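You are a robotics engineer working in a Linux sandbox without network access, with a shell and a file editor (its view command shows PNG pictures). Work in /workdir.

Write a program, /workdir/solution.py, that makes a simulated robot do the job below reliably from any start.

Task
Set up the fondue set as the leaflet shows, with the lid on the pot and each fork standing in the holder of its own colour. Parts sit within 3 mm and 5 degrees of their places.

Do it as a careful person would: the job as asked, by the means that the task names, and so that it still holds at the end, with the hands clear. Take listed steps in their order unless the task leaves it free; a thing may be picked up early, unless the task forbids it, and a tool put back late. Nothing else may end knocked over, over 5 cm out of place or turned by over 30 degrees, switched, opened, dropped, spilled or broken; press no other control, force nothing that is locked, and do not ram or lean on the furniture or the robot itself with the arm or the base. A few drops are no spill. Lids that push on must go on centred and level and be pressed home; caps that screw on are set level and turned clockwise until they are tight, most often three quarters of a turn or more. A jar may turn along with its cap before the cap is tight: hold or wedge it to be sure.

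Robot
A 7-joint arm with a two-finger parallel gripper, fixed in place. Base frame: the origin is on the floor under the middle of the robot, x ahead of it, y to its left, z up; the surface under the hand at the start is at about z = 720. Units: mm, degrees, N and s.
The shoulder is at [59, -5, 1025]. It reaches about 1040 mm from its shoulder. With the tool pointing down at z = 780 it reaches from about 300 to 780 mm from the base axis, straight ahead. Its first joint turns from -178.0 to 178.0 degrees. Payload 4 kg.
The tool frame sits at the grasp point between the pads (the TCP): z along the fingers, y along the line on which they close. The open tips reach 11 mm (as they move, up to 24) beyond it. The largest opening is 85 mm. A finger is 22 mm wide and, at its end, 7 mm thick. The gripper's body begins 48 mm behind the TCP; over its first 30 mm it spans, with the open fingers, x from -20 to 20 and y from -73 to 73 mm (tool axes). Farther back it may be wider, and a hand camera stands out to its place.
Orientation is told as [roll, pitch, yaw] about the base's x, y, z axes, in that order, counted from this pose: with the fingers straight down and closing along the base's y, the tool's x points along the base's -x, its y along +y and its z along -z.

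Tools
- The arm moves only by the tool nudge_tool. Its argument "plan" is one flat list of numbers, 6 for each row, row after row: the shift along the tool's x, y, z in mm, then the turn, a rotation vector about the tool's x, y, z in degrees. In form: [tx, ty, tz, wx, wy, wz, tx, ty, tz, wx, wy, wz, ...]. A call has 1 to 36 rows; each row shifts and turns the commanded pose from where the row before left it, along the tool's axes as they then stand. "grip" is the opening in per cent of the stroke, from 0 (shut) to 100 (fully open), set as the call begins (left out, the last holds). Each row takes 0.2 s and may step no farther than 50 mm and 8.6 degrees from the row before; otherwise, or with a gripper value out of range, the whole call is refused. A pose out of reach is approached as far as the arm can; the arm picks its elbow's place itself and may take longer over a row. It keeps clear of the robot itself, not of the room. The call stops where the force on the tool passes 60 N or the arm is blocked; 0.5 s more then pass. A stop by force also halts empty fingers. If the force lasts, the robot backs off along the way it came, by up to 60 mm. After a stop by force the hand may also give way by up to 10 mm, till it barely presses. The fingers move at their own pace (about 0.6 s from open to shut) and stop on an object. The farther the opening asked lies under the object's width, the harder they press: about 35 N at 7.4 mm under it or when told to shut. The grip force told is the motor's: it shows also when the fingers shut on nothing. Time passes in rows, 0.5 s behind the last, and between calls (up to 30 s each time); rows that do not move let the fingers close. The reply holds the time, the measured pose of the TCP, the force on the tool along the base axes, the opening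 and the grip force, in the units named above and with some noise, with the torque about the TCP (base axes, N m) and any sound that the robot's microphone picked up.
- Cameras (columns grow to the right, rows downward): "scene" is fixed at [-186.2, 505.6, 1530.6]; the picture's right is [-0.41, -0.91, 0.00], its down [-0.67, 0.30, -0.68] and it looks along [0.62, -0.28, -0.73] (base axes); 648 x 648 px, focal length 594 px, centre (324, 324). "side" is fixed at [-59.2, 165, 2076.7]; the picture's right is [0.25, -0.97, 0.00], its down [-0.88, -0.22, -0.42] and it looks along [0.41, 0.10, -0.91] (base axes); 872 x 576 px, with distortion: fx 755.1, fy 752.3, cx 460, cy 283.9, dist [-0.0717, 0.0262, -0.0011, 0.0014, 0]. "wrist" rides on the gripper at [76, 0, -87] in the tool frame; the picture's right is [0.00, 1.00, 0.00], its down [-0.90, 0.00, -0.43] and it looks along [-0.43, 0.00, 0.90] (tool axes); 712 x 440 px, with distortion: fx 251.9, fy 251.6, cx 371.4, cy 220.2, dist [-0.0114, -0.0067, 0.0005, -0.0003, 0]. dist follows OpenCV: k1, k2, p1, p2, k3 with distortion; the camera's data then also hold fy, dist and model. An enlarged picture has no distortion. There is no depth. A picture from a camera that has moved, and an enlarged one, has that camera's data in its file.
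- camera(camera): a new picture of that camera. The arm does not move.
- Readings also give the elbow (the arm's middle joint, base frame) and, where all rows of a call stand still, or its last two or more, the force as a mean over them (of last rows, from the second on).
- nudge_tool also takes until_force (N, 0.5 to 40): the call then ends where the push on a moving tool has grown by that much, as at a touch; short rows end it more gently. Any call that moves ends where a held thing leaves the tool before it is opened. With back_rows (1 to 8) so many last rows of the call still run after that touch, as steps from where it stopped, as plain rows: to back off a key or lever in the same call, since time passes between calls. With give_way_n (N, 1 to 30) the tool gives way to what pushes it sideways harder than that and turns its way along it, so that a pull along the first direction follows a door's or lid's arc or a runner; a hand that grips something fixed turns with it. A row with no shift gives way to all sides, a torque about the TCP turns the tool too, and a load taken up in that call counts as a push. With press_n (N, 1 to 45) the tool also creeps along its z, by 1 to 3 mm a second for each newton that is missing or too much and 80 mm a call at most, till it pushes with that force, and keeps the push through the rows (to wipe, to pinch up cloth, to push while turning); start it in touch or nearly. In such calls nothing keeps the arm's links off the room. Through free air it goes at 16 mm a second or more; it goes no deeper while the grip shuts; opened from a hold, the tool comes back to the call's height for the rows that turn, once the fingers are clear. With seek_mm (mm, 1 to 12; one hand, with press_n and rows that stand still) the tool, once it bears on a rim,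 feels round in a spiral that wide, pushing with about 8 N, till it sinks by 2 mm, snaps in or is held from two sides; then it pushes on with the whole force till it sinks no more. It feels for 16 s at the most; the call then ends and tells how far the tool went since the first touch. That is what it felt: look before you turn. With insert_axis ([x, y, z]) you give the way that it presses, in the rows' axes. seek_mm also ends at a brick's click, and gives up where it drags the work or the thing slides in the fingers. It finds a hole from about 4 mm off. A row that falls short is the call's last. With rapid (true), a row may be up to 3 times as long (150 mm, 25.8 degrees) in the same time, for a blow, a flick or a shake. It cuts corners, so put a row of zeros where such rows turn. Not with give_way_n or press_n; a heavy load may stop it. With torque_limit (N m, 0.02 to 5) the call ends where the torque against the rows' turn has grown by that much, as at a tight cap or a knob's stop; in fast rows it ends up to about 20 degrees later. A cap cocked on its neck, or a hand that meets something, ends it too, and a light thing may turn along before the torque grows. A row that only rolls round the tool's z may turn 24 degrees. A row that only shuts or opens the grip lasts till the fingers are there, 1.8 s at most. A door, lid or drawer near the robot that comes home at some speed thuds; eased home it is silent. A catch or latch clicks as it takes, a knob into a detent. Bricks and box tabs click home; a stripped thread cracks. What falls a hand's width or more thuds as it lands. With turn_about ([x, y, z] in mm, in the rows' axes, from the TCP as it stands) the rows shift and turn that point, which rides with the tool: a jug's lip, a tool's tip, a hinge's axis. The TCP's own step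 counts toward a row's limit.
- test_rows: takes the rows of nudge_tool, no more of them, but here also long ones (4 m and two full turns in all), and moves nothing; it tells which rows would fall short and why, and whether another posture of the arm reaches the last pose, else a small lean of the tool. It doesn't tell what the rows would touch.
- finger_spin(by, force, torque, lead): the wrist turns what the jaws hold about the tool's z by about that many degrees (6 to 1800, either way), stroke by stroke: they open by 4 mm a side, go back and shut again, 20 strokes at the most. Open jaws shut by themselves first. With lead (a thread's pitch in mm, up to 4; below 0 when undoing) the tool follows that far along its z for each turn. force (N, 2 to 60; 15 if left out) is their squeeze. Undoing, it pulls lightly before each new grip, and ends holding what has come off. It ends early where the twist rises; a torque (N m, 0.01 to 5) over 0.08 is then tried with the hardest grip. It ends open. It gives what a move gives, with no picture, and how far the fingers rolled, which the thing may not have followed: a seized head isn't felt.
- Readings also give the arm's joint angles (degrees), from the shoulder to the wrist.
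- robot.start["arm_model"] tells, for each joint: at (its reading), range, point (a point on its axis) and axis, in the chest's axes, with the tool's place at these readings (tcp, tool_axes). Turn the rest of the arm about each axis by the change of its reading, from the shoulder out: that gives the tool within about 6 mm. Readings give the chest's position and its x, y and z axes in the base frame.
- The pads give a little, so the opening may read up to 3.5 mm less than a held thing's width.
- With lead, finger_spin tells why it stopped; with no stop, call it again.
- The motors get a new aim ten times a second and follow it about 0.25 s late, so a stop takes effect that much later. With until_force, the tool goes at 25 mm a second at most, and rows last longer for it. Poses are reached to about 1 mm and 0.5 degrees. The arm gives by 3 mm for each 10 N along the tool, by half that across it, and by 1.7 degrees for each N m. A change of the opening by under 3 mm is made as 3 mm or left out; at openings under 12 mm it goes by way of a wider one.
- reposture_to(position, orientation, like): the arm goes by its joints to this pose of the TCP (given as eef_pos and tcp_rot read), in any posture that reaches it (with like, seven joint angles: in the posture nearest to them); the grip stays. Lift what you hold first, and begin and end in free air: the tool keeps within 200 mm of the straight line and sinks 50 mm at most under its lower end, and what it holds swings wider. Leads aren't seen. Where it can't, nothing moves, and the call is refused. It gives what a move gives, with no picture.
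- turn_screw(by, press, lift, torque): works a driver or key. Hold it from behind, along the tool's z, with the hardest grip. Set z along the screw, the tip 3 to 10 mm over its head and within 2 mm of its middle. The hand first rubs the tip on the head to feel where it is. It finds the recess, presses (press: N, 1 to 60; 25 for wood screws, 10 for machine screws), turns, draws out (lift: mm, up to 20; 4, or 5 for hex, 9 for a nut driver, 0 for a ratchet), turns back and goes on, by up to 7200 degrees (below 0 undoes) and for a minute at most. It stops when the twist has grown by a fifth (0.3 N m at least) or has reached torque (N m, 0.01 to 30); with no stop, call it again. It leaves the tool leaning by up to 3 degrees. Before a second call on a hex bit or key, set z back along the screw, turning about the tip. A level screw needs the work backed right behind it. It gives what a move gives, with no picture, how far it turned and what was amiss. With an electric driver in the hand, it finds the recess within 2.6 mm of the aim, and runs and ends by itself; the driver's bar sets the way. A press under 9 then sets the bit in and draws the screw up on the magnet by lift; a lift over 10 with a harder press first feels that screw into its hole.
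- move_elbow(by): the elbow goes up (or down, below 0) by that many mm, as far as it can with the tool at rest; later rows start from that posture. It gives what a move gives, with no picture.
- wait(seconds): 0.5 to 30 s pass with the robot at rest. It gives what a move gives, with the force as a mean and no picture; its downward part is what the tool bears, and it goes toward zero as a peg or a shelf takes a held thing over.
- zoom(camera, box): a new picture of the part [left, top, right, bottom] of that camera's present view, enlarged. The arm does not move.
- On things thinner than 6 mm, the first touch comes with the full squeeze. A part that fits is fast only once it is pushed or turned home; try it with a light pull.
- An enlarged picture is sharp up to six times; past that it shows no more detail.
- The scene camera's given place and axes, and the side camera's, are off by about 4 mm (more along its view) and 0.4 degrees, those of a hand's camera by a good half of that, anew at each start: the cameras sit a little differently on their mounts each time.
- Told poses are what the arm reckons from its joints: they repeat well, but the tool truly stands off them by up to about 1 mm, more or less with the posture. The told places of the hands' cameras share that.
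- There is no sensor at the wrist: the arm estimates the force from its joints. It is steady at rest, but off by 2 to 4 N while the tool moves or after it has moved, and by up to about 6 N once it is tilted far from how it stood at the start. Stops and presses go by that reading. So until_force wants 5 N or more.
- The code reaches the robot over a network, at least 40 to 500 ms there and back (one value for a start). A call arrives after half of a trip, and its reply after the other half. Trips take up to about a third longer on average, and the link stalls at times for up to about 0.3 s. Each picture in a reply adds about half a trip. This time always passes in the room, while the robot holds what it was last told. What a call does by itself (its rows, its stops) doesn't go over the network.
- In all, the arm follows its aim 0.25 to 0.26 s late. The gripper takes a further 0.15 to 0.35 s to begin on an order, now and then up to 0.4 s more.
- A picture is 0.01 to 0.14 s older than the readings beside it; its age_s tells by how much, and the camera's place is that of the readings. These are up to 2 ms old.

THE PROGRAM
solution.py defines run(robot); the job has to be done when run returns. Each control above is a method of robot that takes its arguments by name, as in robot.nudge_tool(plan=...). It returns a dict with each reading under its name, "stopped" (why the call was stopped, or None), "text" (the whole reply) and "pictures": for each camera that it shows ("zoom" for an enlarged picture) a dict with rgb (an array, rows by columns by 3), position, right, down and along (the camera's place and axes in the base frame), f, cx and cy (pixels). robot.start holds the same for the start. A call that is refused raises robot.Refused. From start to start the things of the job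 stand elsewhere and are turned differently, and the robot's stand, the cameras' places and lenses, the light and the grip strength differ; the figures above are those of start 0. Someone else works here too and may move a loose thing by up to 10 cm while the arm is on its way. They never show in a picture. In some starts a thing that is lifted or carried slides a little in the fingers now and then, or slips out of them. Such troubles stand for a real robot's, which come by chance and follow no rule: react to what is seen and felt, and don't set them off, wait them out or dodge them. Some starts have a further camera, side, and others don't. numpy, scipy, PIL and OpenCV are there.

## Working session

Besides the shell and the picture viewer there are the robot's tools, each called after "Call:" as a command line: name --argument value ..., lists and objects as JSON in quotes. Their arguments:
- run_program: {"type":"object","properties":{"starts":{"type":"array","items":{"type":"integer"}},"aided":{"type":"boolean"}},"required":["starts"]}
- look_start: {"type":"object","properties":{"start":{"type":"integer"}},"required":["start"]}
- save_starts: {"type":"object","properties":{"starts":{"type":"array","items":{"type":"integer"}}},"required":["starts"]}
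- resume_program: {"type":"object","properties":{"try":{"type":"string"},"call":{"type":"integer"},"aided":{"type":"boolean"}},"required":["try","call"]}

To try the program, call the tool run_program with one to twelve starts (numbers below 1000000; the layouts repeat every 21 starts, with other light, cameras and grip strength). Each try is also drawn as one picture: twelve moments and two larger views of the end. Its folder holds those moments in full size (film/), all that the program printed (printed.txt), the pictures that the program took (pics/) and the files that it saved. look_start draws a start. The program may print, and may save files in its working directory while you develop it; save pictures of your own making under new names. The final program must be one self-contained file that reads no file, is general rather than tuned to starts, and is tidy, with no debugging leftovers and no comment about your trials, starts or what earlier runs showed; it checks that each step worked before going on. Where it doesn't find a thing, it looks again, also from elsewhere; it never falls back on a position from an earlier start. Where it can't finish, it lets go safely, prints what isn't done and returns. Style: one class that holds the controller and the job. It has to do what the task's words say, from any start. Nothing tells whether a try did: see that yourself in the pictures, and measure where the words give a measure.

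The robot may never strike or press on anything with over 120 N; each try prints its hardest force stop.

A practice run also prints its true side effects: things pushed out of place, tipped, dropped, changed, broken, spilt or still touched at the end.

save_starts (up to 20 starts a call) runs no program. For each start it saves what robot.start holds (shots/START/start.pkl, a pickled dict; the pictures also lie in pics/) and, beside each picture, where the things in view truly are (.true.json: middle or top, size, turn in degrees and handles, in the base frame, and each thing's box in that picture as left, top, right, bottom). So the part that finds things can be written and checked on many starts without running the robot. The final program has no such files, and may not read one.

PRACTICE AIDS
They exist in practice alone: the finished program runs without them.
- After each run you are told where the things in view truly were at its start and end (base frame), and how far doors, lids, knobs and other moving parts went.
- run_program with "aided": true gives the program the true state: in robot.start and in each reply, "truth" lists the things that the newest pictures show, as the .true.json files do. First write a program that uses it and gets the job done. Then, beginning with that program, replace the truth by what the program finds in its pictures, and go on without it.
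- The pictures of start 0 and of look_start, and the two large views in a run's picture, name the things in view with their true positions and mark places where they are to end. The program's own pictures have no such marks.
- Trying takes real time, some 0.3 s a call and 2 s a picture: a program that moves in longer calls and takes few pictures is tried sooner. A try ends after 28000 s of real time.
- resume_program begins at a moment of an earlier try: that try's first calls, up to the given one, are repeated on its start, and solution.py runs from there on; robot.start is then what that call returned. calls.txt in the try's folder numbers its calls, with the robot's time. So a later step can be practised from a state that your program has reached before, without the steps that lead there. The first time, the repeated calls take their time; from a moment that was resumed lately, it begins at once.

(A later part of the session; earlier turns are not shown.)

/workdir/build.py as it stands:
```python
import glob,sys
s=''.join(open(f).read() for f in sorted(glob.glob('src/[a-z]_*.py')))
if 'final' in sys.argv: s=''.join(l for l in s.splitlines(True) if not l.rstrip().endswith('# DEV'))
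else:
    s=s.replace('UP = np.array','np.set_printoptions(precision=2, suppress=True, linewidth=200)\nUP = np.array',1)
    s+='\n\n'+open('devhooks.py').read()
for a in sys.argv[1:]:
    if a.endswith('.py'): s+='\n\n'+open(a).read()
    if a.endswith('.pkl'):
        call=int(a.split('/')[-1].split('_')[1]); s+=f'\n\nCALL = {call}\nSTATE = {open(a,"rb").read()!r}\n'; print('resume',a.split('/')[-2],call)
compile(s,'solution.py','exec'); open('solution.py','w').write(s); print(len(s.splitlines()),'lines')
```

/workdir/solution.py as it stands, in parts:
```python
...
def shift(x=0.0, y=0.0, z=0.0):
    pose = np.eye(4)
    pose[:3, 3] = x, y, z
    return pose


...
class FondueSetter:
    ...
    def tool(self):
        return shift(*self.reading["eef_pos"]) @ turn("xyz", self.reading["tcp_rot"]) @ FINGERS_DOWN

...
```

Call:
run_program --starts '[161,162,163,164,165,166,168,169,170,171,172,20]'

```text
start 161: the program ran to its end; ended at 580 s after 311 calls; force stops 0; side effects: none; picture: runs/047_start161/film.png
truly, at the start (base frame, mm): fondue stand base middle [474.0, 285.0, 749.0], turned -42.0 degrees; burner cup middle [241.0, 249.0, 734.0], turned 166.0 degrees; fuel tin middle [285.0, 181.0, 738.0], turned -47.0 degrees; flame collar middle [365.0, 100.0, 728.0], turned -49.0 degrees; bowed leg middle [386.0, 605.0, 781.0], turned 40.0 degrees; bowed leg middle [419.0, 566.0, 781.0], turned 40.0 degrees; bowed leg middle [453.0, 526.0, 781.0], turned 40.0 degrees; pot ring middle [305.0, 458.0, 725.0], turned -25.0 degrees; fondue pot middle [711.0, 147.0, 751.0], turned 122.0 degrees; pot lid middle [532.0, 40.0, 740.0], turned -128.0 degrees; red fondue fork middle [201.0, 383.0, 808.0], turned -47.0 degrees; yellow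 fondue fork middle [139.0, 385.0, 808.0], turned -47.0 degrees; green fondue fork middle [230.0, 352.0, 808.0], turned -47.0 degrees; blue fondue fork middle [169.0, 353.0, 808.0], turned -47.0 degrees; white fondue fork middle [198.0, 322.0, 808.0], turned -47.0 degrees; orange fondue fork middle [171.0, 415.0, 808.0], turned -47.0 degrees
truly, at the end (base frame, mm): fondue stand base middle [474.0, 285.0, 749.0], turned -42.0 degrees; burner cup middle [475.0, 285.0, 743.0], turned -161.0 degrees; fuel tin middle [474.0, 284.0, 751.0], turned -59.0 degrees; flame collar middle [474.0, 285.0, 765.0], turned -12.0 degrees; bowed leg middle [426.0, 232.0, 778.0], turned -132.0 degrees; bowed leg middle [452.0, 353.0, 778.0], turned 108.0 degrees; bowed leg middle [544.0, 270.0, 778.0], turned -12.0 degrees; pot ring middle [468.0, 278.0, 819.0], turned -42.0 degrees; fondue pot middle [474.0, 285.0, 849.0], turned -132.0 degrees; pot lid middle [475.0, 285.0, 894.0], turned -96.0 degrees; red fondue fork middle [402.0, 354.0, 812.0], turned -177.0 degrees; yellow fondue fork middle [377.0, 317.0, 812.0], turned -87.0 degrees; green fondue fork middle [373.0, 271.0, 811.0], turned 48.0 degrees; blue fondue fork middle [470.0, 183.0, 811.0], turned -132.0 degrees; white fondue fork middle [512.0, 194.0, 812.0], turned 123.0 degrees; orange fondue fork middle [554.0, 215.0, 811.0], turned -102.0 degrees
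The fondue set is set up.

start 162: the program ran to its end; ended at 665 s after 156 calls; force stops 0; side effects: none; picture: runs/047_start162/film.png
truly, at the start (base frame, mm): fondue stand base middle [452.0, 271.0, 749.0], turned -46.0 degrees; burner cup middle [234.0, 225.0, 734.0], turned -51.0 degrees; fuel tin middle [310.0, 179.0, 738.0], turned -56.0 degrees; flame collar middle [372.0, 115.0, 728.0], turned 50.0 degrees; bowed leg middle [408.0, 590.0, 781.0], turned 47.0 degrees; bowed leg middle [446.0, 555.0, 781.0], turned 47.0 degrees; bowed leg middle [484.0, 519.0, 781.0], turned 47.0 degrees; pot ring middle [320.0, 452.0, 725.0], turned 55.0 degrees; fondue pot middle [654.0, 100.0, 751.0], turned 35.0 degrees; pot lid middle [479.0, -22.0, 740.0], turned -59.0 degrees; red fondue fork middle [203.0, 361.0, 808.0], turned -47.0 degrees; yellow fondue fork middle [141.0, 362.0, 808.0], turned -47.0 degrees; green fondue fork middle [232.0, 329.0, 808.0], turned -47.0 degrees; blue fondue fork middle [171.0, 331.0, 808.0], turned -47.0 degrees; white fondue fork middle [200.0, 299.0, 808.0], turned -47.0 degrees; orange fondue fork middle [173.0, 392.0, 808.0], turned -47.0 degrees
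truly, at the end (base frame, mm): fondue stand base middle [452.0, 271.0, 749.0], turned -46.0 degrees; burner cup middle [408.0, 304.0, 756.0], turned -102.0 degrees; fuel tin middle [310.0, 179.0, 738.0], turned -56.0 degrees; flame collar middle [372.0, 115.0, 728.0], turned 50.0 degrees; bowed leg middle [408.0, 590.0, 781.0], turned 47.0 degrees; bowed leg middle [446.0, 555.0, 781.0], turned 47.0 degrees; bowed leg middle [484.0, 519.0, 781.0], turned 47.0 degrees; pot ring middle [320.0, 452.0, 725.0], turned 55.0 degrees; fondue pot middle [654.0, 100.0, 751.0], turned 35.0 degrees; pot lid middle [479.0, -22.0, 740.0], turned -59.0 degrees; red fondue fork middle [203.0, 361.0, 808.0], turned -47.0 degrees; yellow fondue fork middle [141.0, 362.0, 808.0], turned -47.0 degrees; green fondue fork middle [232.0, 329.0, 808.0], turned -47.0 degrees; blue fondue fork middle [171.0, 331.0, 808.0], turned -47.0 degrees; white fondue fork middle [200.0, 299.0, 808.0], turned -47.0 degrees; orange fondue fork middle [173.0, 392.0, 808.0], turned -47.0 degrees
Stopped: the cup could not be put in its place.
Not in place: cup, tin, collar, first leg, second leg, third leg, ring, pot, lid, red fork, orange fork, yellow fork, green fork, blue fork, white fork.

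start 163: the program ran to its end; ended at 695 s after 344 calls; force stops 0; side effects: none; picture: runs/047_start163/film.png
truly, at the start (base frame, mm): fondue stand base middle [479.0, 245.0, 749.0], turned -45.0 degrees; burner cup middle [212.0, 213.0, 734.0], turned -33.0 degrees; fuel tin middle [290.0, 177.0, 738.0], turned 21.0 degrees; flame collar middle [496.0, 22.0, 728.0], turned -18.0 degrees; bowed leg middle [444.0, 571.0, 781.0], turned 42.0 degrees; bowed leg middle [479.0, 532.0, 781.0], turned 42.0 degrees; bowed leg middle [513.0, 494.0, 781.0], turned 42.0 degrees; pot ring middle [342.0, 413.0, 725.0], turned -23.0 degrees; fondue pot middle [790.0, 67.0, 751.0], turned -19.0 degrees; pot lid middle [607.0, -59.0, 740.0], turned -35.0 degrees; red fondue fork middle [254.0, 338.0, 808.0], turned -45.0 degrees; yellow fondue fork middle [192.0, 338.0, 808.0], turned -45.0 degrees; green fondue fork middle [284.0, 308.0, 808.0], turned -45.0 degrees; blue fondue fork middle [222.0, 307.0, 808.0], turned -45.0 degrees; white fondue fork middle [253.0, 277.0, 808.0], turned -45.0 degrees; orange fondue fork middle [223.0, 369.0, 808.0], turned -45.0 degrees
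truly, at the end (base frame, mm): fondue stand base middle [479.0, 245.0, 749.0], turned -45.0 degrees; burner cup middle [479.0, 245.0, 743.0], turned 132.0 degrees; fuel tin middle [479.0, 245.0, 751.0], turned 25.0 degrees; flame collar middle [478.0, 245.0, 765.0], turned 15.0 degrees; bowed leg middle [428.0, 195.0, 778.0], turned -135.0 degrees; bowed leg middle [460.0, 314.0, 778.0], turned 105.0 degrees; bowed leg middle [548.0, 227.0, 778.0], turned -15.0 degrees; pot ring middle [472.0, 239.0, 819.0], turned -45.0 degrees; fondue pot middle [479.0, 245.0, 849.0], turned 44.0 degrees; pot lid middle [478.0, 245.0, 894.0], turned -5.0 degrees; red fondue fork middle [406.0, 317.0, 811.0], turned 0.0 degrees; yellow fondue fork middle [386.0, 283.0, 811.0], turned -47.0 degrees; green fondue fork middle [379.0, 233.0, 811.0], turned -145.0 degrees; blue fondue fork middle [468.0, 142.0, 811.0], turned 135.0 degrees; white fondue fork middle [513.0, 146.0, 812.0], turned 90.0 degrees; orange fondue fork middle [547.0, 173.0, 811.0], turned -90.0 degrees
The fondue set is set up.

start 164: the program ran to its end; ended at 545 s after 308 calls; force stops 0; side effects: none; picture: runs/047_start164/film.png
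truly, at the start (base frame, mm): fondue stand base middle [549.0, 245.0, 749.0], turned -45.0 degrees; burner cup middle [360.0, 202.0, 734.0], turned 36.0 degrees; fuel tin middle [435.0, 98.0, 738.0], turned -37.0 degrees; flame collar middle [524.0, 39.0, 728.0], turned 131.0 degrees; bowed leg middle [524.0, 537.0, 781.0], turned 40.0 degrees; bowed leg middle [557.0, 497.0, 781.0], turned 40.0 degrees; bowed leg middle [591.0, 458.0, 781.0], turned 40.0 degrees; pot ring middle [415.0, 411.0, 725.0], turned -28.0 degrees; fondue pot middle [829.0, 79.0, 751.0], turned -48.0 degrees; pot lid middle [656.0, -13.0, 740.0], turned 41.0 degrees; red fondue fork middle [285.0, 335.0, 808.0], turned -38.0 degrees; yellow fondue fork middle [224.0, 326.0, 808.0], turned -38.0 degrees; green fondue fork middle [319.0, 308.0, 808.0], turned -38.0 degrees; blue fondue fork middle [258.0, 300.0, 808.0], turned -38.0 degrees; white fondue fork middle [292.0, 274.0, 808.0], turned -38.0 degrees; orange fondue fork middle [251.0, 361.0, 808.0], turned -38.0 degrees
truly, at the end (base frame, mm): fondue stand base middle [549.0, 245.0, 749.0], turned -45.0 degrees; burner cup middle [550.0, 245.0, 743.0], turned 66.0 degrees; fuel tin middle [549.0, 245.0, 751.0], turned -56.0 degrees; flame collar middle [550.0, 245.0, 765.0], turned 135.0 degrees; bowed leg middle [499.0, 195.0, 778.0], turned -135.0 degrees; bowed leg middle [531.0, 314.0, 778.0], turned 105.0 degrees; bowed leg middle [618.0, 227.0, 778.0], turned -15.0 degrees; pot ring middle [543.0, 240.0, 819.0], turned -45.0 degrees; fondue pot middle [550.0, 246.0, 849.0], turned 45.0 degrees; pot lid middle [550.0, 245.0, 894.0], turned 72.0 degrees; red fondue fork middle [478.0, 320.0, 812.0], turned 167.0 degrees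; yellow fondue fork middle [455.0, 284.0, 811.0], turned -30.0 degrees; green fondue fork middle [450.0, 234.0, 811.0], turned -137.0 degrees; blue fondue fork middle [540.0, 144.0, 811.0], turned 60.0 degrees; white fondue fork middle [585.0, 153.0, 812.0], turned 86.0 degrees; orange fondue fork middle [625.0, 173.0, 811.0], turned -90.0 degrees
The fondue set is set up.

start 165: the program ran to its end; ended at 708 s after 348 calls; force stops 0; side effects: none; picture: runs/047_start165/film.png
truly, at the start (base frame, mm): fondue stand base middle [527.0, 241.0, 749.0], turned -48.0 degrees; burner cup middle [309.0, 211.0, 734.0], turned -154.0 degrees; fuel tin middle [362.0, 144.0, 738.0], turned -38.0 degrees; flame collar middle [397.0, 64.0, 728.0], turned -45.0 degrees; bowed leg middle [438.0, 575.0, 781.0], turned 39.0 degrees; bowed leg middle [470.0, 534.0, 781.0], turned 39.0 degrees; bowed leg middle [503.0, 494.0, 781.0], turned 39.0 degrees; pot ring middle [362.0, 426.0, 725.0], turned -142.0 degrees; fondue pot middle [757.0, 60.0, 751.0], turned 152.0 degrees; pot lid middle [578.0, -39.0, 740.0], turned 0.0 degrees; red fondue fork middle [242.0, 334.0, 808.0], turned -49.0 degrees; yellow fondue fork middle [180.0, 338.0, 808.0], turned -49.0 degrees; green fondue fork middle [270.0, 302.0, 808.0], turned -49.0 degrees; blue fondue fork middle [208.0, 305.0, 808.0], turned -49.0 degrees; white fondue fork middle [237.0, 273.0, 808.0], turned -49.0 degrees; orange fondue fork middle [213.0, 367.0, 808.0], turned -49.0 degrees
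truly, at the end (base frame, mm): fondue stand base middle [527.0, 241.0, 749.0], turned -48.0 degrees; burner cup middle [528.0, 241.0, 743.0], turned -141.0 degrees; fuel tin middle [528.0, 241.0, 751.0], turned -86.0 degrees; flame collar middle [528.0, 242.0, 765.0], turned -48.0 degrees; bowed leg middle [474.0, 194.0, 778.0], turned -138.0 degrees; bowed leg middle [513.0, 311.0, 778.0], turned 102.0 degrees; bowed leg middle [595.0, 219.0, 778.0], turned -18.0 degrees; pot ring middle [525.0, 250.0, 819.0], turned -168.0 degrees; fondue pot middle [527.0, 242.0, 849.0], turned -138.0 degrees; pot lid middle [527.0, 242.0, 894.0], turned 27.0 degrees; red fondue fork middle [459.0, 319.0, 812.0], turned 177.0 degrees; yellow fondue fork middle [433.0, 277.0, 811.0], turned 177.0 degrees; green fondue fork middle [428.0, 240.0, 812.0], turned -131.0 degrees; blue fondue fork middle [516.0, 138.0, 811.0], turned 57.0 degrees; white fondue fork middle [555.0, 147.0, 812.0], turned 78.0 degrees; orange fondue fork middle [599.0, 164.0, 811.0], turned -108.0 degrees
The fondue set is set up.

start 166: the program ran to its end; ended at 545 s after 307 calls; force stops 0; side effects: none; picture: runs/047_start166/film.png
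truly, at the start (base frame, mm): fondue stand base middle [549.0, 245.0, 749.0], turned -45.0 degrees; burner cup middle [316.0, 204.0, 734.0], turned 137.0 degrees; fuel tin middle [412.0, 120.0, 738.0], turned 32.0 degrees; flame collar middle [500.0, 46.0, 728.0], turned -43.0 degrees; bowed leg middle [511.0, 546.0, 781.0], turned 48.0 degrees; bowed leg middle [550.0, 511.0, 781.0], turned 48.0 degrees; bowed leg middle [588.0, 477.0, 781.0], turned 48.0 degrees; pot ring middle [413.0, 413.0, 725.0], turned -23.0 degrees; fondue pot middle [819.0, 85.0, 751.0], turned -19.0 degrees; pot lid middle [656.0, -48.0, 740.0], turned -178.0 degrees; red fondue fork middle [324.0, 338.0, 808.0], turned -45.0 degrees; yellow fondue fork middle [263.0, 338.0, 808.0], turned -45.0 degrees; green fondue fork middle [355.0, 308.0, 808.0], turned -45.0 degrees; blue fondue fork middle [293.0, 307.0, 808.0], turned -45.0 degrees; white fondue fork middle [324.0, 277.0, 808.0], turned -45.0 degrees; orange fondue fork middle [294.0, 369.0, 808.0], turned -45.0 degrees
truly, at the end (base frame, mm): fondue stand base middle [549.0, 245.0, 749.0], turned -45.0 degrees; burner cup middle [550.0, 246.0, 743.0], turned -178.0 degrees; fuel tin middle [550.0, 246.0, 751.0], turned -13.0 degrees; flame collar middle [550.0, 246.0, 765.0], turned -15.0 degrees; bowed leg middle [499.0, 195.0, 778.0], turned -135.0 degrees; bowed leg middle [531.0, 314.0, 778.0], turned 105.0 degrees; bowed leg middle [618.0, 227.0, 778.0], turned -15.0 degrees; pot ring middle [543.0, 239.0, 819.0], turned -45.0 degrees; fondue pot middle [549.0, 245.0, 849.0], turned 45.0 degrees; pot lid middle [549.0, 245.0, 894.0], turned -148.0 degrees; red fondue fork middle [477.0, 318.0, 811.0], turned 179.0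 degrees; yellow fondue fork middle [453.0, 280.0, 811.0], turned -30.0 degrees; green fondue fork middle [451.0, 238.0, 812.0], turned -135.0 degrees; blue fondue fork middle [540.0, 144.0, 811.0], turned -180.0 degrees; white fondue fork middle [583.0, 146.0, 812.0], turned 105.0 degrees; orange fondue fork middle [626.0, 172.0, 811.0], turned -105.0 degrees
The fondue set is set up.

start 168: the program ran to its end; ended at 576 s after 311 calls; force stops 0; side effects: none; picture: runs/047_start168/film.png
truly, at the start (base frame, mm): fondue stand base middle [479.0, 316.0, 749.0], turned -45.0 degrees; burner cup middle [179.0, 298.0, 734.0], turned -131.0 degrees; fuel tin middle [272.0, 278.0, 738.0], turned -45.0 degrees; flame collar middle [386.0, 113.0, 728.0], turned 76.0 degrees; bowed leg middle [443.0, 624.0, 781.0], turned 40.0 degrees; bowed leg middle [476.0, 584.0, 781.0], turned 40.0 degrees; bowed leg middle [510.0, 545.0, 781.0], turned 40.0 degrees; pot ring middle [342.0, 484.0, 725.0], turned -23.0 degrees; fondue pot middle [706.0, 185.0, 751.0], turned 53.0 degrees; pot lid middle [563.0, 28.0, 740.0], turned -28.0 degrees; red fondue fork middle [242.0, 407.0, 808.0], turned -45.0 degrees; yellow fondue fork middle [181.0, 407.0, 808.0], turned -45.0 degrees; green fondue fork middle [272.0, 377.0, 808.0], turned -45.0 degrees; blue fondue fork middle [211.0, 376.0, 808.0], turned -45.0 degrees; white fondue fork middle [241.0, 346.0, 808.0], turned -45.0 degrees; orange fondue fork middle [212.0, 438.0, 808.0], turned -45.0 degrees
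truly, at the end (base frame, mm): fondue stand base middle [479.0, 316.0, 749.0], turned -45.0 degrees; burner cup middle [479.0, 317.0, 743.0], turned -176.0 degrees; fuel tin middle [479.0, 316.0, 751.0], turned 74.0 degrees; flame collar middle [479.0, 316.0, 765.0], turned 75.0 degrees; bowed leg middle [428.0, 265.0, 778.0], turned -135.0 degrees; bowed leg middle [460.0, 385.0, 778.0], turned 105.0 degrees; bowed leg middle [548.0, 298.0, 778.0], turned -15.0 degrees; pot ring middle [472.0, 310.0, 819.0], turned -45.0 degrees; fondue pot middle [479.0, 317.0, 849.0], turned 45.0 degrees; pot lid middle [479.0, 316.0, 894.0], turned 1.0 degrees; red fondue fork middle [403.0, 388.0, 812.0], turned 0.0 degrees; yellow fondue fork middle [385.0, 354.0, 812.0], turned -90.0 degrees; green fondue fork middle [374.0, 310.0, 811.0], turned -135.0 degrees; blue fondue fork middle [469.0, 214.0, 811.0], turned 179.0 degrees; white fondue fork middle [511.0, 219.0, 812.0], turned -76.0 degrees; orange fondue fork middle [555.0, 242.0, 811.0], turned -105.0 degrees
The fondue set is set up.

start 169: the program ran to its end; ended at 571 s after 307 calls; force stops 0; side effects: none; picture: runs/047_start169/film.png
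truly, at the start (base frame, mm): fondue stand base middle [514.0, 351.0, 749.0], turned -45.0 degrees; burner cup middle [295.0, 300.0, 734.0], turned 89.0 degrees; fuel tin middle [331.0, 211.0, 738.0], turned -9.0 degrees; flame collar middle [473.0, 141.0, 728.0], turned -23.0 degrees; bowed leg middle [498.0, 661.0, 781.0], turned 43.0 degrees; bowed leg middle [533.0, 622.0, 781.0], turned 43.0 degrees; bowed leg middle [569.0, 584.0, 781.0], turned 43.0 degrees; pot ring middle [378.0, 519.0, 725.0], turned -23.0 degrees; fondue pot middle [696.0, 199.0, 751.0], turned -48.0 degrees; pot lid middle [601.0, 59.0, 740.0], turned -53.0 degrees; red fondue fork middle [246.0, 436.0, 808.0], turned -49.0 degrees; yellow fondue fork middle [185.0, 439.0, 808.0], turned -49.0 degrees; green fondue fork middle [275.0, 404.0, 808.0], turned -49.0 degrees; blue fondue fork middle [213.0, 407.0, 808.0], turned -49.0 degrees; white fondue fork middle [242.0, 375.0, 808.0], turned -49.0 degrees; orange fondue fork middle [218.0, 468.0, 808.0], turned -49.0 degrees
truly, at the end (base frame, mm): fondue stand base middle [514.0, 351.0, 749.0], turned -45.0 degrees; burner cup middle [515.0, 352.0, 743.0], turned 148.0 degrees; fuel tin middle [514.0, 352.0, 751.0], turned -24.0 degrees; flame collar middle [514.0, 352.0, 765.0], turned 15.0 degrees; bowed leg middle [464.0, 301.0, 778.0], turned -135.0 degrees; bowed leg middle [496.0, 420.0, 778.0], turned 105.0 degrees; bowed leg middle [583.0, 333.0, 778.0], turned -15.0 degrees; pot ring middle [509.0, 345.0, 819.0], turned -45.0 degrees; fondue pot middle [514.0, 352.0, 849.0], turned 44.0 degrees; pot lid middle [514.0, 352.0, 894.0], turned -8.0 degrees; red fondue fork middle [442.0, 420.0, 811.0], turned -1.0 degrees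; yellow fondue fork middle [415.0, 388.0, 812.0], turned -44.0 degrees; green fondue fork middle [412.0, 342.0, 811.0], turned -135.0 degrees; blue fondue fork middle [504.0, 246.0, 812.0], turned -135.0 degrees; white fondue fork middle [549.0, 255.0, 812.0], turned -75.0 degrees; orange fondue fork middle [586.0, 276.0, 812.0], turned -89.0 degrees
The fondue set is set up.

start 170: the program ran to its end; ended at 568 s after 309 calls; force stops 0; side effects: none; picture: runs/047_start170/film.png
truly, at the start (base frame, mm): fondue stand base middle [534.0, 248.0, 749.0], turned -43.0 degrees; burner cup middle [357.0, 165.0, 734.0], turned -132.0 degrees; fuel tin middle [420.0, 117.0, 738.0], turned -38.0 degrees; flame collar middle [450.0, 40.0, 728.0], turned -139.0 degrees; bowed leg middle [491.0, 570.0, 781.0], turned 43.0 degrees; bowed leg middle [527.0, 532.0, 781.0], turned 43.0 degrees; bowed leg middle [563.0, 494.0, 781.0], turned 43.0 degrees; pot ring middle [397.0, 458.0, 725.0], turned -47.0 degrees; fondue pot middle [798.0, 126.0, 751.0], turned -37.0 degrees; pot lid middle [686.0, -20.0, 740.0], turned -64.0 degrees; red fondue fork middle [288.0, 337.0, 808.0], turned -43.0 degrees; yellow fondue fork middle [227.0, 334.0, 808.0], turned -43.0 degrees; green fondue fork middle [319.0, 308.0, 808.0], turned -43.0 degrees; blue fondue fork middle [258.0, 305.0, 808.0], turned -43.0 degrees; white fondue fork middle [289.0, 276.0, 808.0], turned -43.0 degrees; orange fondue fork middle [256.0, 366.0, 808.0], turned -43.0 degrees
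truly, at the end (base frame, mm): fondue stand base middle [534.0, 248.0, 749.0], turned -43.0 degrees; burner cup middle [534.0, 248.0, 743.0], turned -101.0 degrees; fuel tin middle [534.0, 248.0, 751.0], turned -81.0 degrees; flame collar middle [534.0, 248.0, 765.0], turned -133.0 degrees; bowed leg middle [485.0, 196.0, 778.0], turned -133.0 degrees; bowed leg middle [513.0, 316.0, 778.0], turned 107.0 degrees; bowed leg middle [603.0, 232.0, 778.0], turned -13.0 degrees; pot ring middle [528.0, 242.0, 819.0], turned -43.0 degrees; fondue pot middle [535.0, 248.0, 849.0], turned 47.0 degrees; pot lid middle [534.0, 249.0, 894.0], turned -32.0 degrees; red fondue fork middle [459.0, 313.0, 811.0], turned -1.0 degrees; yellow fondue fork middle [438.0, 276.0, 812.0], turned -72.0 degrees; green fondue fork middle [431.0, 239.0, 811.0], turned -142.0 degrees; blue fondue fork middle [531.0, 148.0, 812.0], turned -179.0 degrees; white fondue fork middle [569.0, 152.0, 811.0], turned -73.0 degrees; orange fondue fork middle [612.0, 176.0, 811.0], turned -117.0 degrees
The fondue set is set up.

start 171: the program ran to its end; ended at 649 s after 331 calls; force stops 0; side effects: none; picture: runs/047_start171/film.png
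truly, at the start (base frame, mm): fondue stand base middle [479.0, 316.0, 749.0], turned -45.0 degrees; burner cup middle [277.0, 271.0, 734.0], turned 41.0 degrees; fuel tin middle [347.0, 201.0, 738.0], turned -62.0 degrees; flame collar middle [423.0, 109.0, 728.0], turned -172.0 degrees; bowed leg middle [475.0, 590.0, 781.0], turned 39.0 degrees; bowed leg middle [507.0, 550.0, 781.0], turned 39.0 degrees; bowed leg middle [540.0, 509.0, 781.0], turned 39.0 degrees; pot ring middle [342.0, 484.0, 725.0], turned -23.0 degrees; fondue pot middle [746.0, 219.0, 751.0], turned 172.0 degrees; pot lid middle [609.0, 45.0, 740.0], turned 94.0 degrees; red fondue fork middle [245.0, 398.0, 808.0], turned -54.0 degrees; yellow fondue fork middle [184.0, 407.0, 808.0], turned -54.0 degrees; green fondue fork middle [270.0, 364.0, 808.0], turned -54.0 degrees; blue fondue fork middle [210.0, 372.0, 808.0], turned -54.0 degrees; white fondue fork middle [235.0, 338.0, 808.0], turned -54.0 degrees; orange fondue fork middle [219.0, 433.0, 808.0], turned -54.0 degrees
truly, at the end (base frame, mm): fondue stand base middle [479.0, 316.0, 749.0], turned -45.0 degrees; burner cup middle [479.0, 317.0, 743.0], turned 149.0 degrees; fuel tin middle [479.0, 318.0, 751.0], turned -23.0 degrees; flame collar middle [479.0, 318.0, 765.0], turned 171.0 degrees; bowed leg middle [428.0, 265.0, 778.0], turned -135.0 degrees; bowed leg middle [460.0, 385.0, 778.0], turned 105.0 degrees; bowed leg middle [548.0, 298.0, 778.0], turned -15.0 degrees; pot ring middle [473.0, 310.0, 819.0], turned -45.0 degrees; fondue pot middle [479.0, 316.0, 849.0], turned -136.0 degrees; pot lid middle [479.0, 316.0, 894.0], turned 125.0 degrees; red fondue fork middle [407.0, 384.0, 811.0], turned 0.0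 degrees; yellow fondue fork middle [382.0, 350.0, 812.0], turned -91.0 degrees; green fondue fork middle [375.0, 304.0, 812.0], turned 45.0 degrees; blue fondue fork middle [471.0, 218.0, 812.0], turned 179.0 degrees; white fondue fork middle [511.0, 219.0, 811.0], turned 120.0 degrees; orange fondue fork middle [555.0, 242.0, 811.0], turned -106.0 degrees
The fondue set is set up.

start 172: the program ran to its end; ended at 550 s after 314 calls; force stops 0; side effects: none; picture: runs/047_start172/film.png
truly, at the start (base frame, mm): fondue stand base middle [534.0, 342.0, 749.0], turned -46.0 degrees; burner cup middle [310.0, 299.0, 734.0], turned -54.0 degrees; fuel tin middle [396.0, 210.0, 738.0], turned -13.0 degrees; flame collar middle [474.0, 166.0, 728.0], turned -42.0 degrees; bowed leg middle [501.0, 658.0, 781.0], turned 42.0 degrees; bowed leg middle [536.0, 619.0, 781.0], turned 42.0 degrees; bowed leg middle [571.0, 581.0, 781.0], turned 42.0 degrees; pot ring middle [378.0, 519.0, 725.0], turned -23.0 degrees; fondue pot middle [773.0, 173.0, 751.0], turned -143.0 degrees; pot lid middle [590.0, 56.0, 740.0], turned -14.0 degrees; red fondue fork middle [256.0, 462.0, 808.0], turned -44.0 degrees; yellow fondue fork middle [194.0, 461.0, 808.0], turned -44.0 degrees; green fondue fork middle [286.0, 432.0, 808.0], turned -44.0 degrees; blue fondue fork middle [225.0, 431.0, 808.0], turned -44.0 degrees; white fondue fork middle [256.0, 401.0, 808.0], turned -44.0 degrees; orange fondue fork middle [225.0, 492.0, 808.0], turned -44.0 degrees
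truly, at the end (base frame, mm): fondue stand base middle [534.0, 342.0, 749.0], turned -46.0 degrees; burner cup middle [535.0, 342.0, 743.0], turned -55.0 degrees; fuel tin middle [534.0, 342.0, 751.0], turned 1.0 degrees; flame collar middle [535.0, 343.0, 765.0], turned -17.0 degrees; bowed leg middle [483.0, 293.0, 778.0], turned -136.0 degrees; bowed leg middle [517.0, 411.0, 778.0], turned 104.0 degrees; bowed leg middle [603.0, 322.0, 778.0], turned -16.0 degrees; pot ring middle [528.0, 336.0, 819.0], turned -46.0 degrees; fondue pot middle [535.0, 342.0, 849.0], turned -136.0 degrees; pot lid middle [535.0, 342.0, 894.0], turned 15.0 degrees; red fondue fork middle [463.0, 420.0, 811.0], turned -2.0 degrees; yellow fondue fork middle [439.0, 380.0, 811.0], turned 178.0 degrees; green fondue fork middle [432.0, 336.0, 811.0], turned 73.0 degrees; blue fondue fork middle [523.0, 241.0, 811.0], turned 58.0 degrees; white fondue fork middle [568.0, 249.0, 812.0], turned 90.0 degrees; orange fondue fork middle [608.0, 267.0, 811.0], turned -106.0 degrees
The fondue set is set up.

start 20: the program ran to its end; ended at 648 s after 351 calls; force stops 0; side effects: none; picture: runs/047_start20/film.png
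truly, at the start (base frame, mm): fondue stand base middle [514.0, 281.0, 749.0], turned -45.0 degrees; burner cup middle [395.0, 162.0, 734.0], turned -168.0 degrees; fuel tin middle [648.0, 405.0, 738.0], turned -114.0 degrees; flame collar middle [471.0, 79.0, 728.0], turned -62.0 degrees; bowed leg middle [533.0, 543.0, 781.0], turned 44.0 degrees; bowed leg middle [569.0, 506.0, 781.0], turned 44.0 degrees; bowed leg middle [605.0, 468.0, 781.0], turned 44.0 degrees; pot ring middle [381.0, 449.0, 725.0], turned -27.0 degrees; fondue pot middle [767.0, 225.0, 751.0], turned 46.0 degrees; pot lid middle [675.0, 50.0, 740.0], turned -63.0 degrees; red fondue fork middle [285.0, 363.0, 808.0], turned -36.0 degrees; yellow fondue fork middle [224.0, 353.0, 808.0], turned -36.0 degrees; green fondue fork middle [319.0, 338.0, 808.0], turned -36.0 degrees; blue fondue fork middle [259.0, 327.0, 808.0], turned -36.0 degrees; white fondue fork middle [293.0, 302.0, 808.0], turned -36.0 degrees; orange fondue fork middle [250.0, 388.0, 808.0], turned -36.0 degrees
truly, at the end (base frame, mm): fondue stand base middle [514.0, 281.0, 749.0], turned -45.0 degrees; burner cup middle [515.0, 281.0, 743.0], turned 147.0 degrees; fuel tin middle [514.0, 281.0, 751.0], turned -159.0 degrees; flame collar middle [514.0, 280.0, 765.0], turned -45.0 degrees; bowed leg middle [464.0, 230.0, 778.0], turned -135.0 degrees; bowed leg middle [496.0, 350.0, 778.0], turned 105.0 degrees; bowed leg middle [583.0, 262.0, 778.0], turned -15.0 degrees; pot ring middle [508.0, 275.0, 819.0], turned -45.0 degrees; fondue pot middle [515.0, 281.0, 849.0], turned 45.0 degrees; pot lid middle [515.0, 282.0, 894.0], turned -33.0 degrees; red fondue fork middle [443.0, 349.0, 811.0], turned 180.0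 degrees; yellow fondue fork middle [418.0, 314.0, 812.0], turned -30.0 degrees; green fondue fork middle [416.0, 274.0, 812.0], turned -134.0 degrees; blue fondue fork middle [504.0, 182.0, 811.0], turned 27.0 degrees; white fondue fork middle [550.0, 185.0, 811.0], turned 105.0 degrees; orange fondue fork middle [590.0, 207.0, 811.0], turned -109.0 degrees
The fondue set is set up.
```

View /workdir/runs/047_start162/film.png

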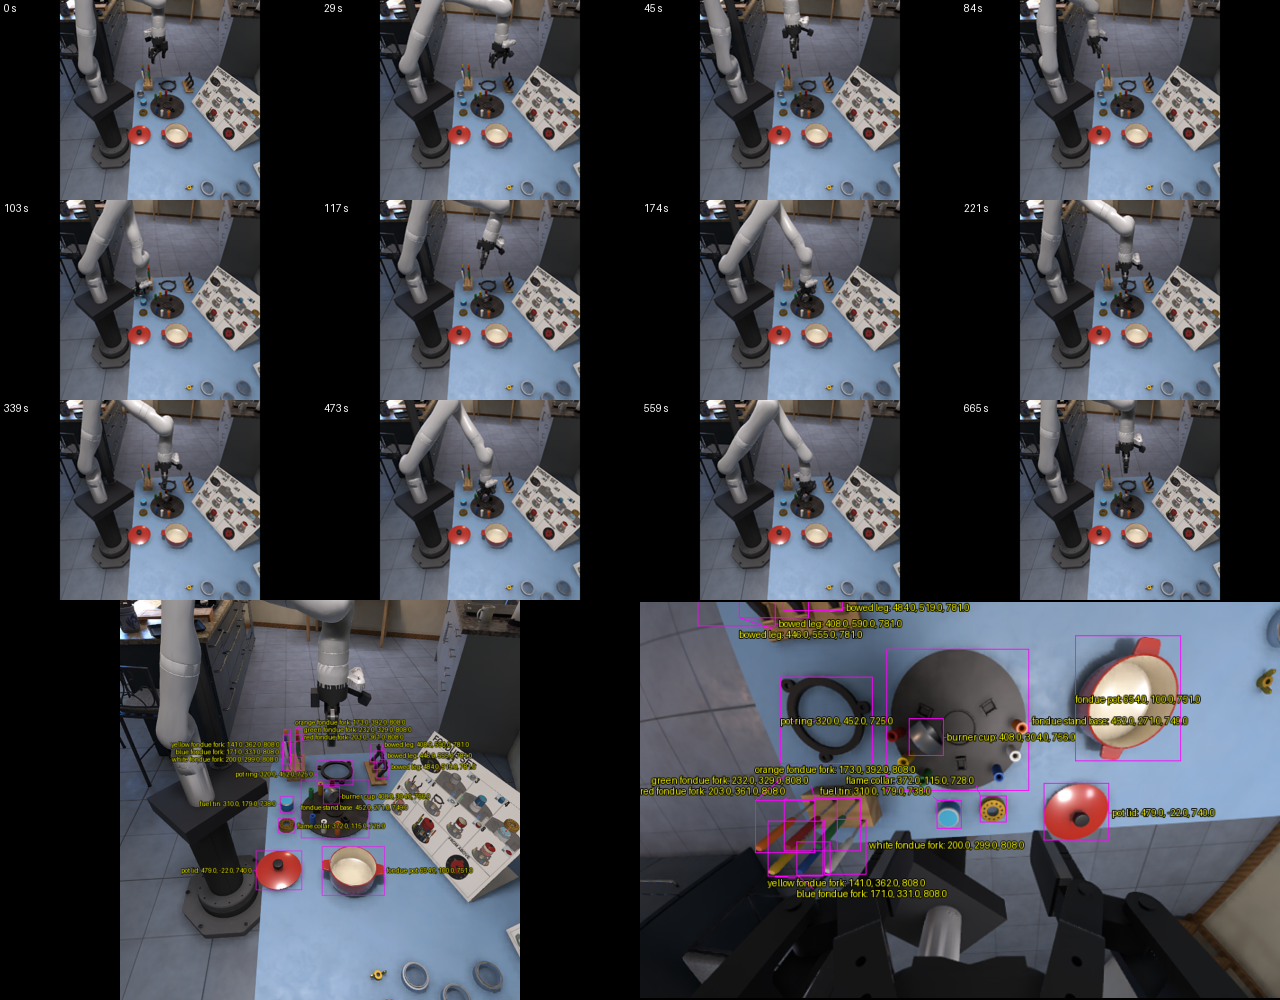

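```bash
cd /workdir && cp solution.py final_v1.py && rm -rf src_v3 && cp -r src src_v3 && ls runs/047_start162 runs/047_start162/pics | head -120 | tr '\n' ' '; echo; cut -c1-150 runs/047_start162/calls.txt | sed -n 30,160p; cat devhooks.py
```

```text
runs/047_start162: calls.txt film film.png pics printed.txt solution.py  runs/047_start162/pics: 000_scene.json 000_scene.png 000_side.json 000_side.png 000_wrist.json 000_wrist.png 006_wrist.json 006_wrist.png 007_zoom.json 007_zoom.png 010_zoom.json 010_zoom.png 012_zoom.json 012_zoom.png 015_zoom.json 015_zoom.png 017_zoom.json 017_zoom.png 020_wrist.json 020_wrist.png 022_wrist.json 022_wrist.png 025_wrist.json 025_wrist.png 027_wrist.json 027_wrist.png 030_wrist.json 030_wrist.png 033_zoom.json 033_zoom.png 035_zoom.json 035_zoom.png 038_zoom.json 038_zoom.png 040_zoom.json 040_zoom.png 043_zoom.json 043_zoom.png 047_zoom.json 047_zoom.png 053_zoom.json 053_zoom.png 058_zoom.json 058_zoom.png 061_zoom.json 061_zoom.png 063_zoom.json 063_zoom.png 066_zoom.json 066_zoom.png 068_zoom.json 068_zoom.png 070_zoom.json 070_zoom.png 074_zoom.json 074_zoom.png 080_zoom.json 080_zoom.png 086_zoom.json 086_zoom.png 088_zoom.json 088_zoom.png 091_zoom.json 091_zoom.png 095_zoom.json 095_zoom.png 099_zoom.json 099_zoom.png 105_zoom.json 105_zoom.png 107_zoom.json 107_zoom.png 109_zoom.json 109_zoom.png 113_zoom.json 113_zoom.png 118_zoom.json 118_zoom.png 124_zoom.json 124_zoom.png 126_zoom.json 126_zoom.png 128_zoom.json 128_zoom.png 132_zoom.json 132_zoom.png 137_zoom.json 137_zoom.png 143_zoom.json 143_zoom.png 145_zoom.json 145_zoom.png 147_zoom.json 147_zoom.png 151_zoom.json 151_zoom.png 155_zoom.json 155_zoom.png 161_zoom.json 161_zoom.png 163_zoom.json 163_zoom.png 165_zoom.json 165_zoom.png 169_zoom.json 169_zoom.png 173_zoom.json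 173_zoom.png 179_zoom.json 179_zoom.png 181_zoom.json 
30 83.7 s zoom
31 86.2 s nudge_tool
32 86.4 s zoom
33 88.9 s nudge_tool
34 89.1 s zoom
35 91.9 s nudge_tool
36 96.9 s nudge_tool
37 97.1 s zoom
38 98.4 s nudge_tool
39 101.1 s nudge_tool
40 103.1 s nudge_tool
41 104.6 s nudge_tool
42 104.8 s zoom
43 108.8 s nudge_tool
44 110.5 s nudge_tool
45 114.1 s nudge_tool
46 114.3 s zoom
47 117.0 s nudge_tool
48 117.2 s zoom
49 119.8 s nudge_tool
50 120.1 s zoom
51 129.7 s nudge_tool
52 129.8 s zoom
53 132.3 s nudge_tool
54 132.5 s zoom
55 134.9 s nudge_tool
56 135.1 s zoom
57 163.9 s nudge_tool
58 167.6 s nudge_tool
59 167.8 s zoom
60 169.1 s nudge_tool
61 171.8 s nudge_tool
62 173.8 s nudge_tool
63 175.9 s nudge_tool
64 176.1 s zoom
65 208.4 s nudge_tool
66 209.8 s nudge_tool
67 211.5 s nudge_tool
68 215.4 s nudge_tool
69 215.6 s zoom
70 218.1 s nudge_tool
71 218.3 s zoom
72 220.8 s nudge_tool
73 220.9 s zoom
74 250.0 s nudge_tool
75 255.6 s nudge_tool
76 255.8 s zoom
77 258.7 s nudge_tool
78 260.7 s nudge_tool
79 262.7 s nudge_tool
80 262.9 s zoom
81 295.2 s nudge_tool
82 296.5 s nudge_tool
83 298.2 s nudge_tool
84 303.8 s nudge_tool
85 304.0 s zoom
86 306.5 s nudge_tool
87 306.7 s zoom
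88 309.1 s nudge_tool
89 309.4 s zoom
90 339.2 s nudge_tool
91 344.0 s nudge_tool
92 344.2 s zoom
93 345.5 s nudge_tool
94 348.4 s nudge_tool
95 350.2 s nudge_tool
96 352.3 s nudge_tool
97 352.5 s zoom
98 384.7 s nudge_tool
99 386.1 s nudge_tool
100 387.8 s nudge_tool
101 392.5 s nudge_tool
102 392.7 s zoom
103 395.2 s nudge_tool
104 395.4 s zoom
105 397.8 s nudge_tool
106 398.0 s zoom
107 428.4 s nudge_tool
108 432.1 s nudge_tool
109 432.3 s zoom
110 433.6 s nudge_tool
111 436.5 s nudge_tool
112 438.5 s nudge_tool
113 440.6 s nudge_tool
114 440.8 s zoom
115 473.1 s nudge_tool
116 474.4 s nudge_tool
117 476.1 s nudge_tool
118 479.9 s nudge_tool
119 480.1 s zoom
120 482.5 s nudge_tool
121 482.7 s zoom
122 485.2 s nudge_tool
123 485.4 s zoom
124 513.6 s nudge_tool
125 519.4 s nudge_tool
126 519.6 s zoom
127 522.5 s nudge_tool
128 524.5 s nudge_tool
129 526.6 s nudge_tool
130 526.8 s zoom
131 559.1 s nudge_tool
132 560.4 s nudge_tool
133 562.1 s nudge_tool
134 567.9 s nudge_tool
135 568.1 s zoom
136 570.6 s nudge_tool
137 570.8 s zoom
138 573.2 s nudge_tool
139 573.4 s zoom
140 602.7 s nudge_tool
141 606.4 s nudge_tool
142 606.6 s zoom
143 609.5 s nudge_tool
144 611.5 s nudge_tool
145 613.5 s nudge_tool
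146 613.7 s zoom
147 646.1 s nudge_tool
148 647.4 s nudge_tool
149 649.1 s nudge_tool
150 652.9 s nudge_tool
151 653.1 s zoom
152 655.5 s nudge_tool
153 655.7 s zoom
154 658.2 s nudge_tool
155 658.4 s zoom
156 665.3 s nudge_tool
class Counted:
    def __init__(self, robot, n=0):
        self._r, self.n = robot, n
    def __getattr__(self, k):
        a = getattr(self._r, k)
        if k in ("start", "Refused"):
            return a
        def call(**kw):
            self.n += 1
            return a(**kw)
        return call


class Dev(FondueSetter):
    KEEP = ("mount", "lens", "table_colour", "poses", "homes", "seats", "done", "held", "grasp", "first_hold", "hold", "known")
    def __init__(self, robot):
        self.shots, self.known, self.truth, self.job = 0, {}, [], None
        super().__init__(Counted(robot))

    def log(self, *words):
        print(f"{self.reading['clock']:6.1f} #{self.robot.n}", *[np.round(w, 2) if isinstance(w, (float, np.ndarray, np.floating)) else w for w in words], file=open("log.txt", "a"))

    def checkpoint(self, name, tag="try"):
        self.job = name
        pickle.dump({k: getattr(self, k) for k in self.KEEP} | dict(job=name, extra={k: v for k, v in vars(self).items() if k.startswith("last_")}), open(f"state_{self.robot.n}_{tag}_{name.replace(' ', '_')}.pkl", "wb"))

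    def draw(self, tag, views, items):
        for view in views:
            self.shots += 1
            im = (255 * (view.rgb / 255.) ** 0.7).astype(np.uint8)
            for name, pose in items:
                points = visible_edges(SOLIDS[name], pose, view.camera[:3, 3], view.hand)[0]
                pixels, inside = project(view, points)
                for u in pixels[inside]:
                    cv2.circle(im, tuple(int(round(c * 16)) for c in u), 8, (255, 0, 255), -1, cv2.LINE_AA, 4)
            stem = f"d{self.shots:03d}_{tag.replace(' ', '_')}"
            cv2.imwrite(stem + ".jpg", im[..., ::-1])
            pickle.dump(dict(picture={**view.picture, 'rgb': cv2.imencode('.png', view.rgb)[1]}, camera=view.camera, tool=view.tool, width=view.width, items=items, poses=dict(self.poses), table=self.table_colour, truth=view.truth), open(stem + ".pkl", "wb"))

    def word(self, name):
        return name.split()[0] + " fondue fork" if kind_of(name) == "fork" else kind_of(name)

    def truly(self, name):
        rows = [t for t in self.truth if t["name"].endswith(self.word(name))]
        if rows and name in self.poses:
            pose = self.tool() @ self.hold if name == self.held else self.poses[name]
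            mid = apply(pose, [0, -8.9, 5]) if name == "ring" else middle_of(name, pose)
            mid = middle_of(name, pose) if name != "ring" else min((apply(pose @ turn("z", a), [0, -8.9, 5]) for a in (0, 120, 240)), key=lambda p: norm(p - rows[0]["centre"]))
            t = min(rows, key=lambda t: norm(t["centre"] - mid))
            off = t['centre'] - mid
            local = f" in tool {np.round(off @ self.tool()[:3, :3], 1)}" if name == self.held else ""
            return f"TRUE-mine {np.round(off, 1)}{local} tilt {t['tilt']}/{tilt_of(pose):.1f}" + (" OFF" if norm(off) > 4 else "")
        return ""

    def true_places(self, name):
        return [(t["centre"], t["tilt"]) for t in self.truth if t["name"].endswith(self.word(name))]

    def seen(self, reply, view, picture):
        view.picture, view.width = picture, self.width()
        view.truth = self.truth = reply.get("truth", [])
        for t in self.truth:
            old = self.known.setdefault(t["name"], [])
            if all(norm(np.subtract(t["centre"], c)) > 3 for c in old):
                mine = self.job and t["name"].endswith(self.word(self.job)) and (self.held or getattr(self, "just", 0))
                if len(old) >= (3 if "leg" in t["name"] else 1) and not mine:
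                    self.log("   MOVED", t["name"], old[-1], "->", t["centre"], "tilt", t["tilt"], "job", self.job, "tcp", self.reading["eef_pos"])
                old.append(t["centre"])

    def let_go(self):
        self.just = 1
        try:
            return super().let_go()
        finally:
            self.just = 0


def resumed(robot, path, cls=Dev):
    """A controller with the state of an earlier try."""
    state = pickle.loads(path)
    robot.start["pictures"] = robot.camera(camera="wrist")["pictures"]
    j = cls(robot)
    vars(j).update(state.pop("extra", {}))
    vars(j).update(state)
    j.robot.n = CALL + 1
    j.reading = j.robot.wait(seconds=0.5)
    return j


def run(robot):
    Dev(robot).run()
```

```bash
cd /workdir && python3 build.py && cat exp/lost.py exp/go.py sub.py
```

```text
1791 lines
def run(robot):
    j = resumed(robot, STATE)
    name = j.job
    try:
        j.poses[name] = j.tool() @ j.hold if j.hold is not None else j.poses[name]
        j.find_again(name)
        j.install(name)
    except RuntimeError as e:
        j.log("STOPPED", e)
def run(robot):
    j = resumed(robot, STATE)
    try:
        j.install(j.job)
    except RuntimeError as e:
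        j.log("STOPPED", e)
def sub(f,a,b):
    s=open(f).read(); assert s.count(a)==1,(f,a[:60],s.count(a)); open(f,'w').write(s.replace(a,b))
def between(f,a,b,new):
    s=open(f).read(); i=s.index(a); j=s.index(b,i); open(f,'w').write(s[:i]+new+s[j:])
g,m,v,j='src/a_geometry.py','src/b_models.py','src/c_vision.py','src/d_job.py'
```

Call:
run_program --starts '[162]'

```text
start 162: the program ran to its end; ended at 603 s after 324 calls; force stops 0; side effects: none; picture: runs/048_start162/film.png
truly, at the start (base frame, mm): fondue stand base middle [452.0, 271.0, 749.0], turned -46.0 degrees; burner cup middle [234.0, 225.0, 734.0], turned -51.0 degrees; fuel tin middle [310.0, 179.0, 738.0], turned -56.0 degrees; flame collar middle [372.0, 115.0, 728.0], turned 50.0 degrees; bowed leg middle [408.0, 590.0, 781.0], turned 47.0 degrees; bowed leg middle [446.0, 555.0, 781.0], turned 47.0 degrees; bowed leg middle [484.0, 519.0, 781.0], turned 47.0 degrees; pot ring middle [320.0, 452.0, 725.0], turned 55.0 degrees; fondue pot middle [654.0, 100.0, 751.0], turned 35.0 degrees; pot lid middle [479.0, -22.0, 740.0], turned -59.0 degrees; red fondue fork middle [203.0, 361.0, 808.0], turned -47.0 degrees; yellow fondue fork middle [141.0, 362.0, 808.0], turned -47.0 degrees; green fondue fork middle [232.0, 329.0, 808.0], turned -47.0 degrees; blue fondue fork middle [171.0, 331.0, 808.0], turned -47.0 degrees; white fondue fork middle [200.0, 299.0, 808.0], turned -47.0 degrees; orange fondue fork middle [173.0, 392.0, 808.0], turned -47.0 degrees
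truly, at the end (base frame, mm): fondue stand base middle [452.0, 271.0, 749.0], turned -46.0 degrees; burner cup middle [452.0, 271.0, 743.0], turned -37.0 degrees; fuel tin middle [452.0, 271.0, 751.0], turned -86.0 degrees; flame collar middle [452.0, 271.0, 765.0], turned 44.0 degrees; bowed leg middle [401.0, 221.0, 778.0], turned -136.0 degrees; bowed leg middle [434.0, 340.0, 778.0], turned 104.0 degrees; bowed leg middle [521.0, 251.0, 778.0], turned -16.0 degrees; pot ring middle [460.0, 268.0, 819.0], turned 74.0 degrees; fondue pot middle [452.0, 271.0, 849.0], turned 44.0 degrees; pot lid middle [452.0, 271.0, 894.0], turned -30.0 degrees; red fondue fork middle [383.0, 344.0, 812.0], turned -16.0 degrees; yellow fondue fork middle [359.0, 305.0, 812.0], turned -46.0 degrees; green fondue fork middle [353.0, 266.0, 812.0], turned -136.0 degrees; blue fondue fork middle [445.0, 171.0, 812.0], turned -136.0 degrees; white fondue fork middle [486.0, 175.0, 811.0], turned 88.0 degrees; orange fondue fork middle [527.0, 198.0, 811.0], turned -91.0 degrees
The fondue set is set up.
```

```bash
cd /workdir && grep -nE "LOST|UNSEATED|again|closely|spare|grasp cup|lower cup" runs/048_start162/log.txt | cut -c1-220; ls runs/048_start162/*.pkl | grep state | head -5; python3 build.py exp/lost.py $(ls runs/048_start162/state_*_try_cup.pkl | sort -V | head -1); sed -i 's/^CALL = .*/CALL = 45/' solution.py; python3 - <<'E'
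s=open('solution.py').read()
s=s.replace("j.poses[name] = j.tool() @ j.hold if j.hold is not None else j.poses[name]","j.poses[name] = shift(420, 280, 760)")
open('solution.py','w').write(s)
E
```

```text
16:  85.9 #34 grasp cup twist -66.58 lean 11.98 bend 21.32 width 54 cost 0.0
22: 100.3 #41 lower cup twist -35.2 lean 12.27 bend 53.08
127: 338.8 #178 UNSEATED pot [-0.82 -1.45 -0.17 -0.03  0.08  6.6 ] 
runs/048_start162/state_106_try_second_leg.pkl
runs/048_start162/state_124_try_third_leg.pkl
runs/048_start162/state_142_try_ring.pkl
runs/048_start162/state_160_try_pot.pkl
runs/048_start162/state_178_try_pot.pkl
resume 048_start162 34
1806 lines
```

Call:
resume_program --try "047_start162" --call 44 --aided true

```text
start 162: the program ran to its end; ended at 192 s after 33 calls; force stops 0; side effects: none; picture: runs/049_start162/film.png
truly, at the start (base frame, mm): fondue stand base middle [452.0, 271.0, 749.0], turned -46.0 degrees; burner cup middle [234.0, 225.0, 734.0], turned -51.0 degrees; fuel tin middle [310.0, 179.0, 738.0], turned -56.0 degrees; flame collar middle [372.0, 115.0, 728.0], turned 50.0 degrees; bowed leg middle [408.0, 590.0, 781.0], turned 47.0 degrees; bowed leg middle [446.0, 555.0, 781.0], turned 47.0 degrees; bowed leg middle [484.0, 519.0, 781.0], turned 47.0 degrees; pot ring middle [320.0, 452.0, 725.0], turned 55.0 degrees; fondue pot middle [654.0, 100.0, 751.0], turned 35.0 degrees; pot lid middle [479.0, -22.0, 740.0], turned -59.0 degrees; red fondue fork middle [203.0, 361.0, 808.0], turned -47.0 degrees; yellow fondue fork middle [141.0, 362.0, 808.0], turned -47.0 degrees; green fondue fork middle [232.0, 329.0, 808.0], turned -47.0 degrees; blue fondue fork middle [171.0, 331.0, 808.0], turned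 -47.0 degrees; white fondue fork middle [200.0, 299.0, 808.0], turned -47.0 degrees; orange fondue fork middle [173.0, 392.0, 808.0], turned -47.0 degrees
truly, at the end (base frame, mm): fondue stand base middle [452.0, 271.0, 749.0], turned -46.0 degrees; burner cup middle [453.0, 271.0, 743.0], turned 167.0 degrees; fuel tin middle [310.0, 179.0, 738.0], turned -56.0 degrees; flame collar middle [372.0, 115.0, 728.0], turned 50.0 degrees; bowed leg middle [408.0, 590.0, 781.0], turned 47.0 degrees; bowed leg middle [446.0, 555.0, 781.0], turned 47.0 degrees; bowed leg middle [484.0, 519.0, 781.0], turned 47.0 degrees; pot ring middle [320.0, 452.0, 725.0], turned 55.0 degrees; fondue pot middle [654.0, 100.0, 751.0], turned 35.0 degrees; pot lid middle [479.0, -22.0, 740.0], turned -59.0 degrees; red fondue fork middle [203.0, 361.0, 808.0], turned -47.0 degrees; yellow fondue fork middle [141.0, 362.0, 808.0], turned -47.0 degrees; green fondue fork middle [232.0, 329.0, 808.0], turned -47.0 degrees; blue fondue fork middle [171.0, 331.0, 808.0], turned -47.0 degrees; white fondue fork middle [200.0, 299.0, 808.0], turned -47.0 degrees; orange fondue fork middle [173.0, 392.0, 808.0], turned -47.0 degrees
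```

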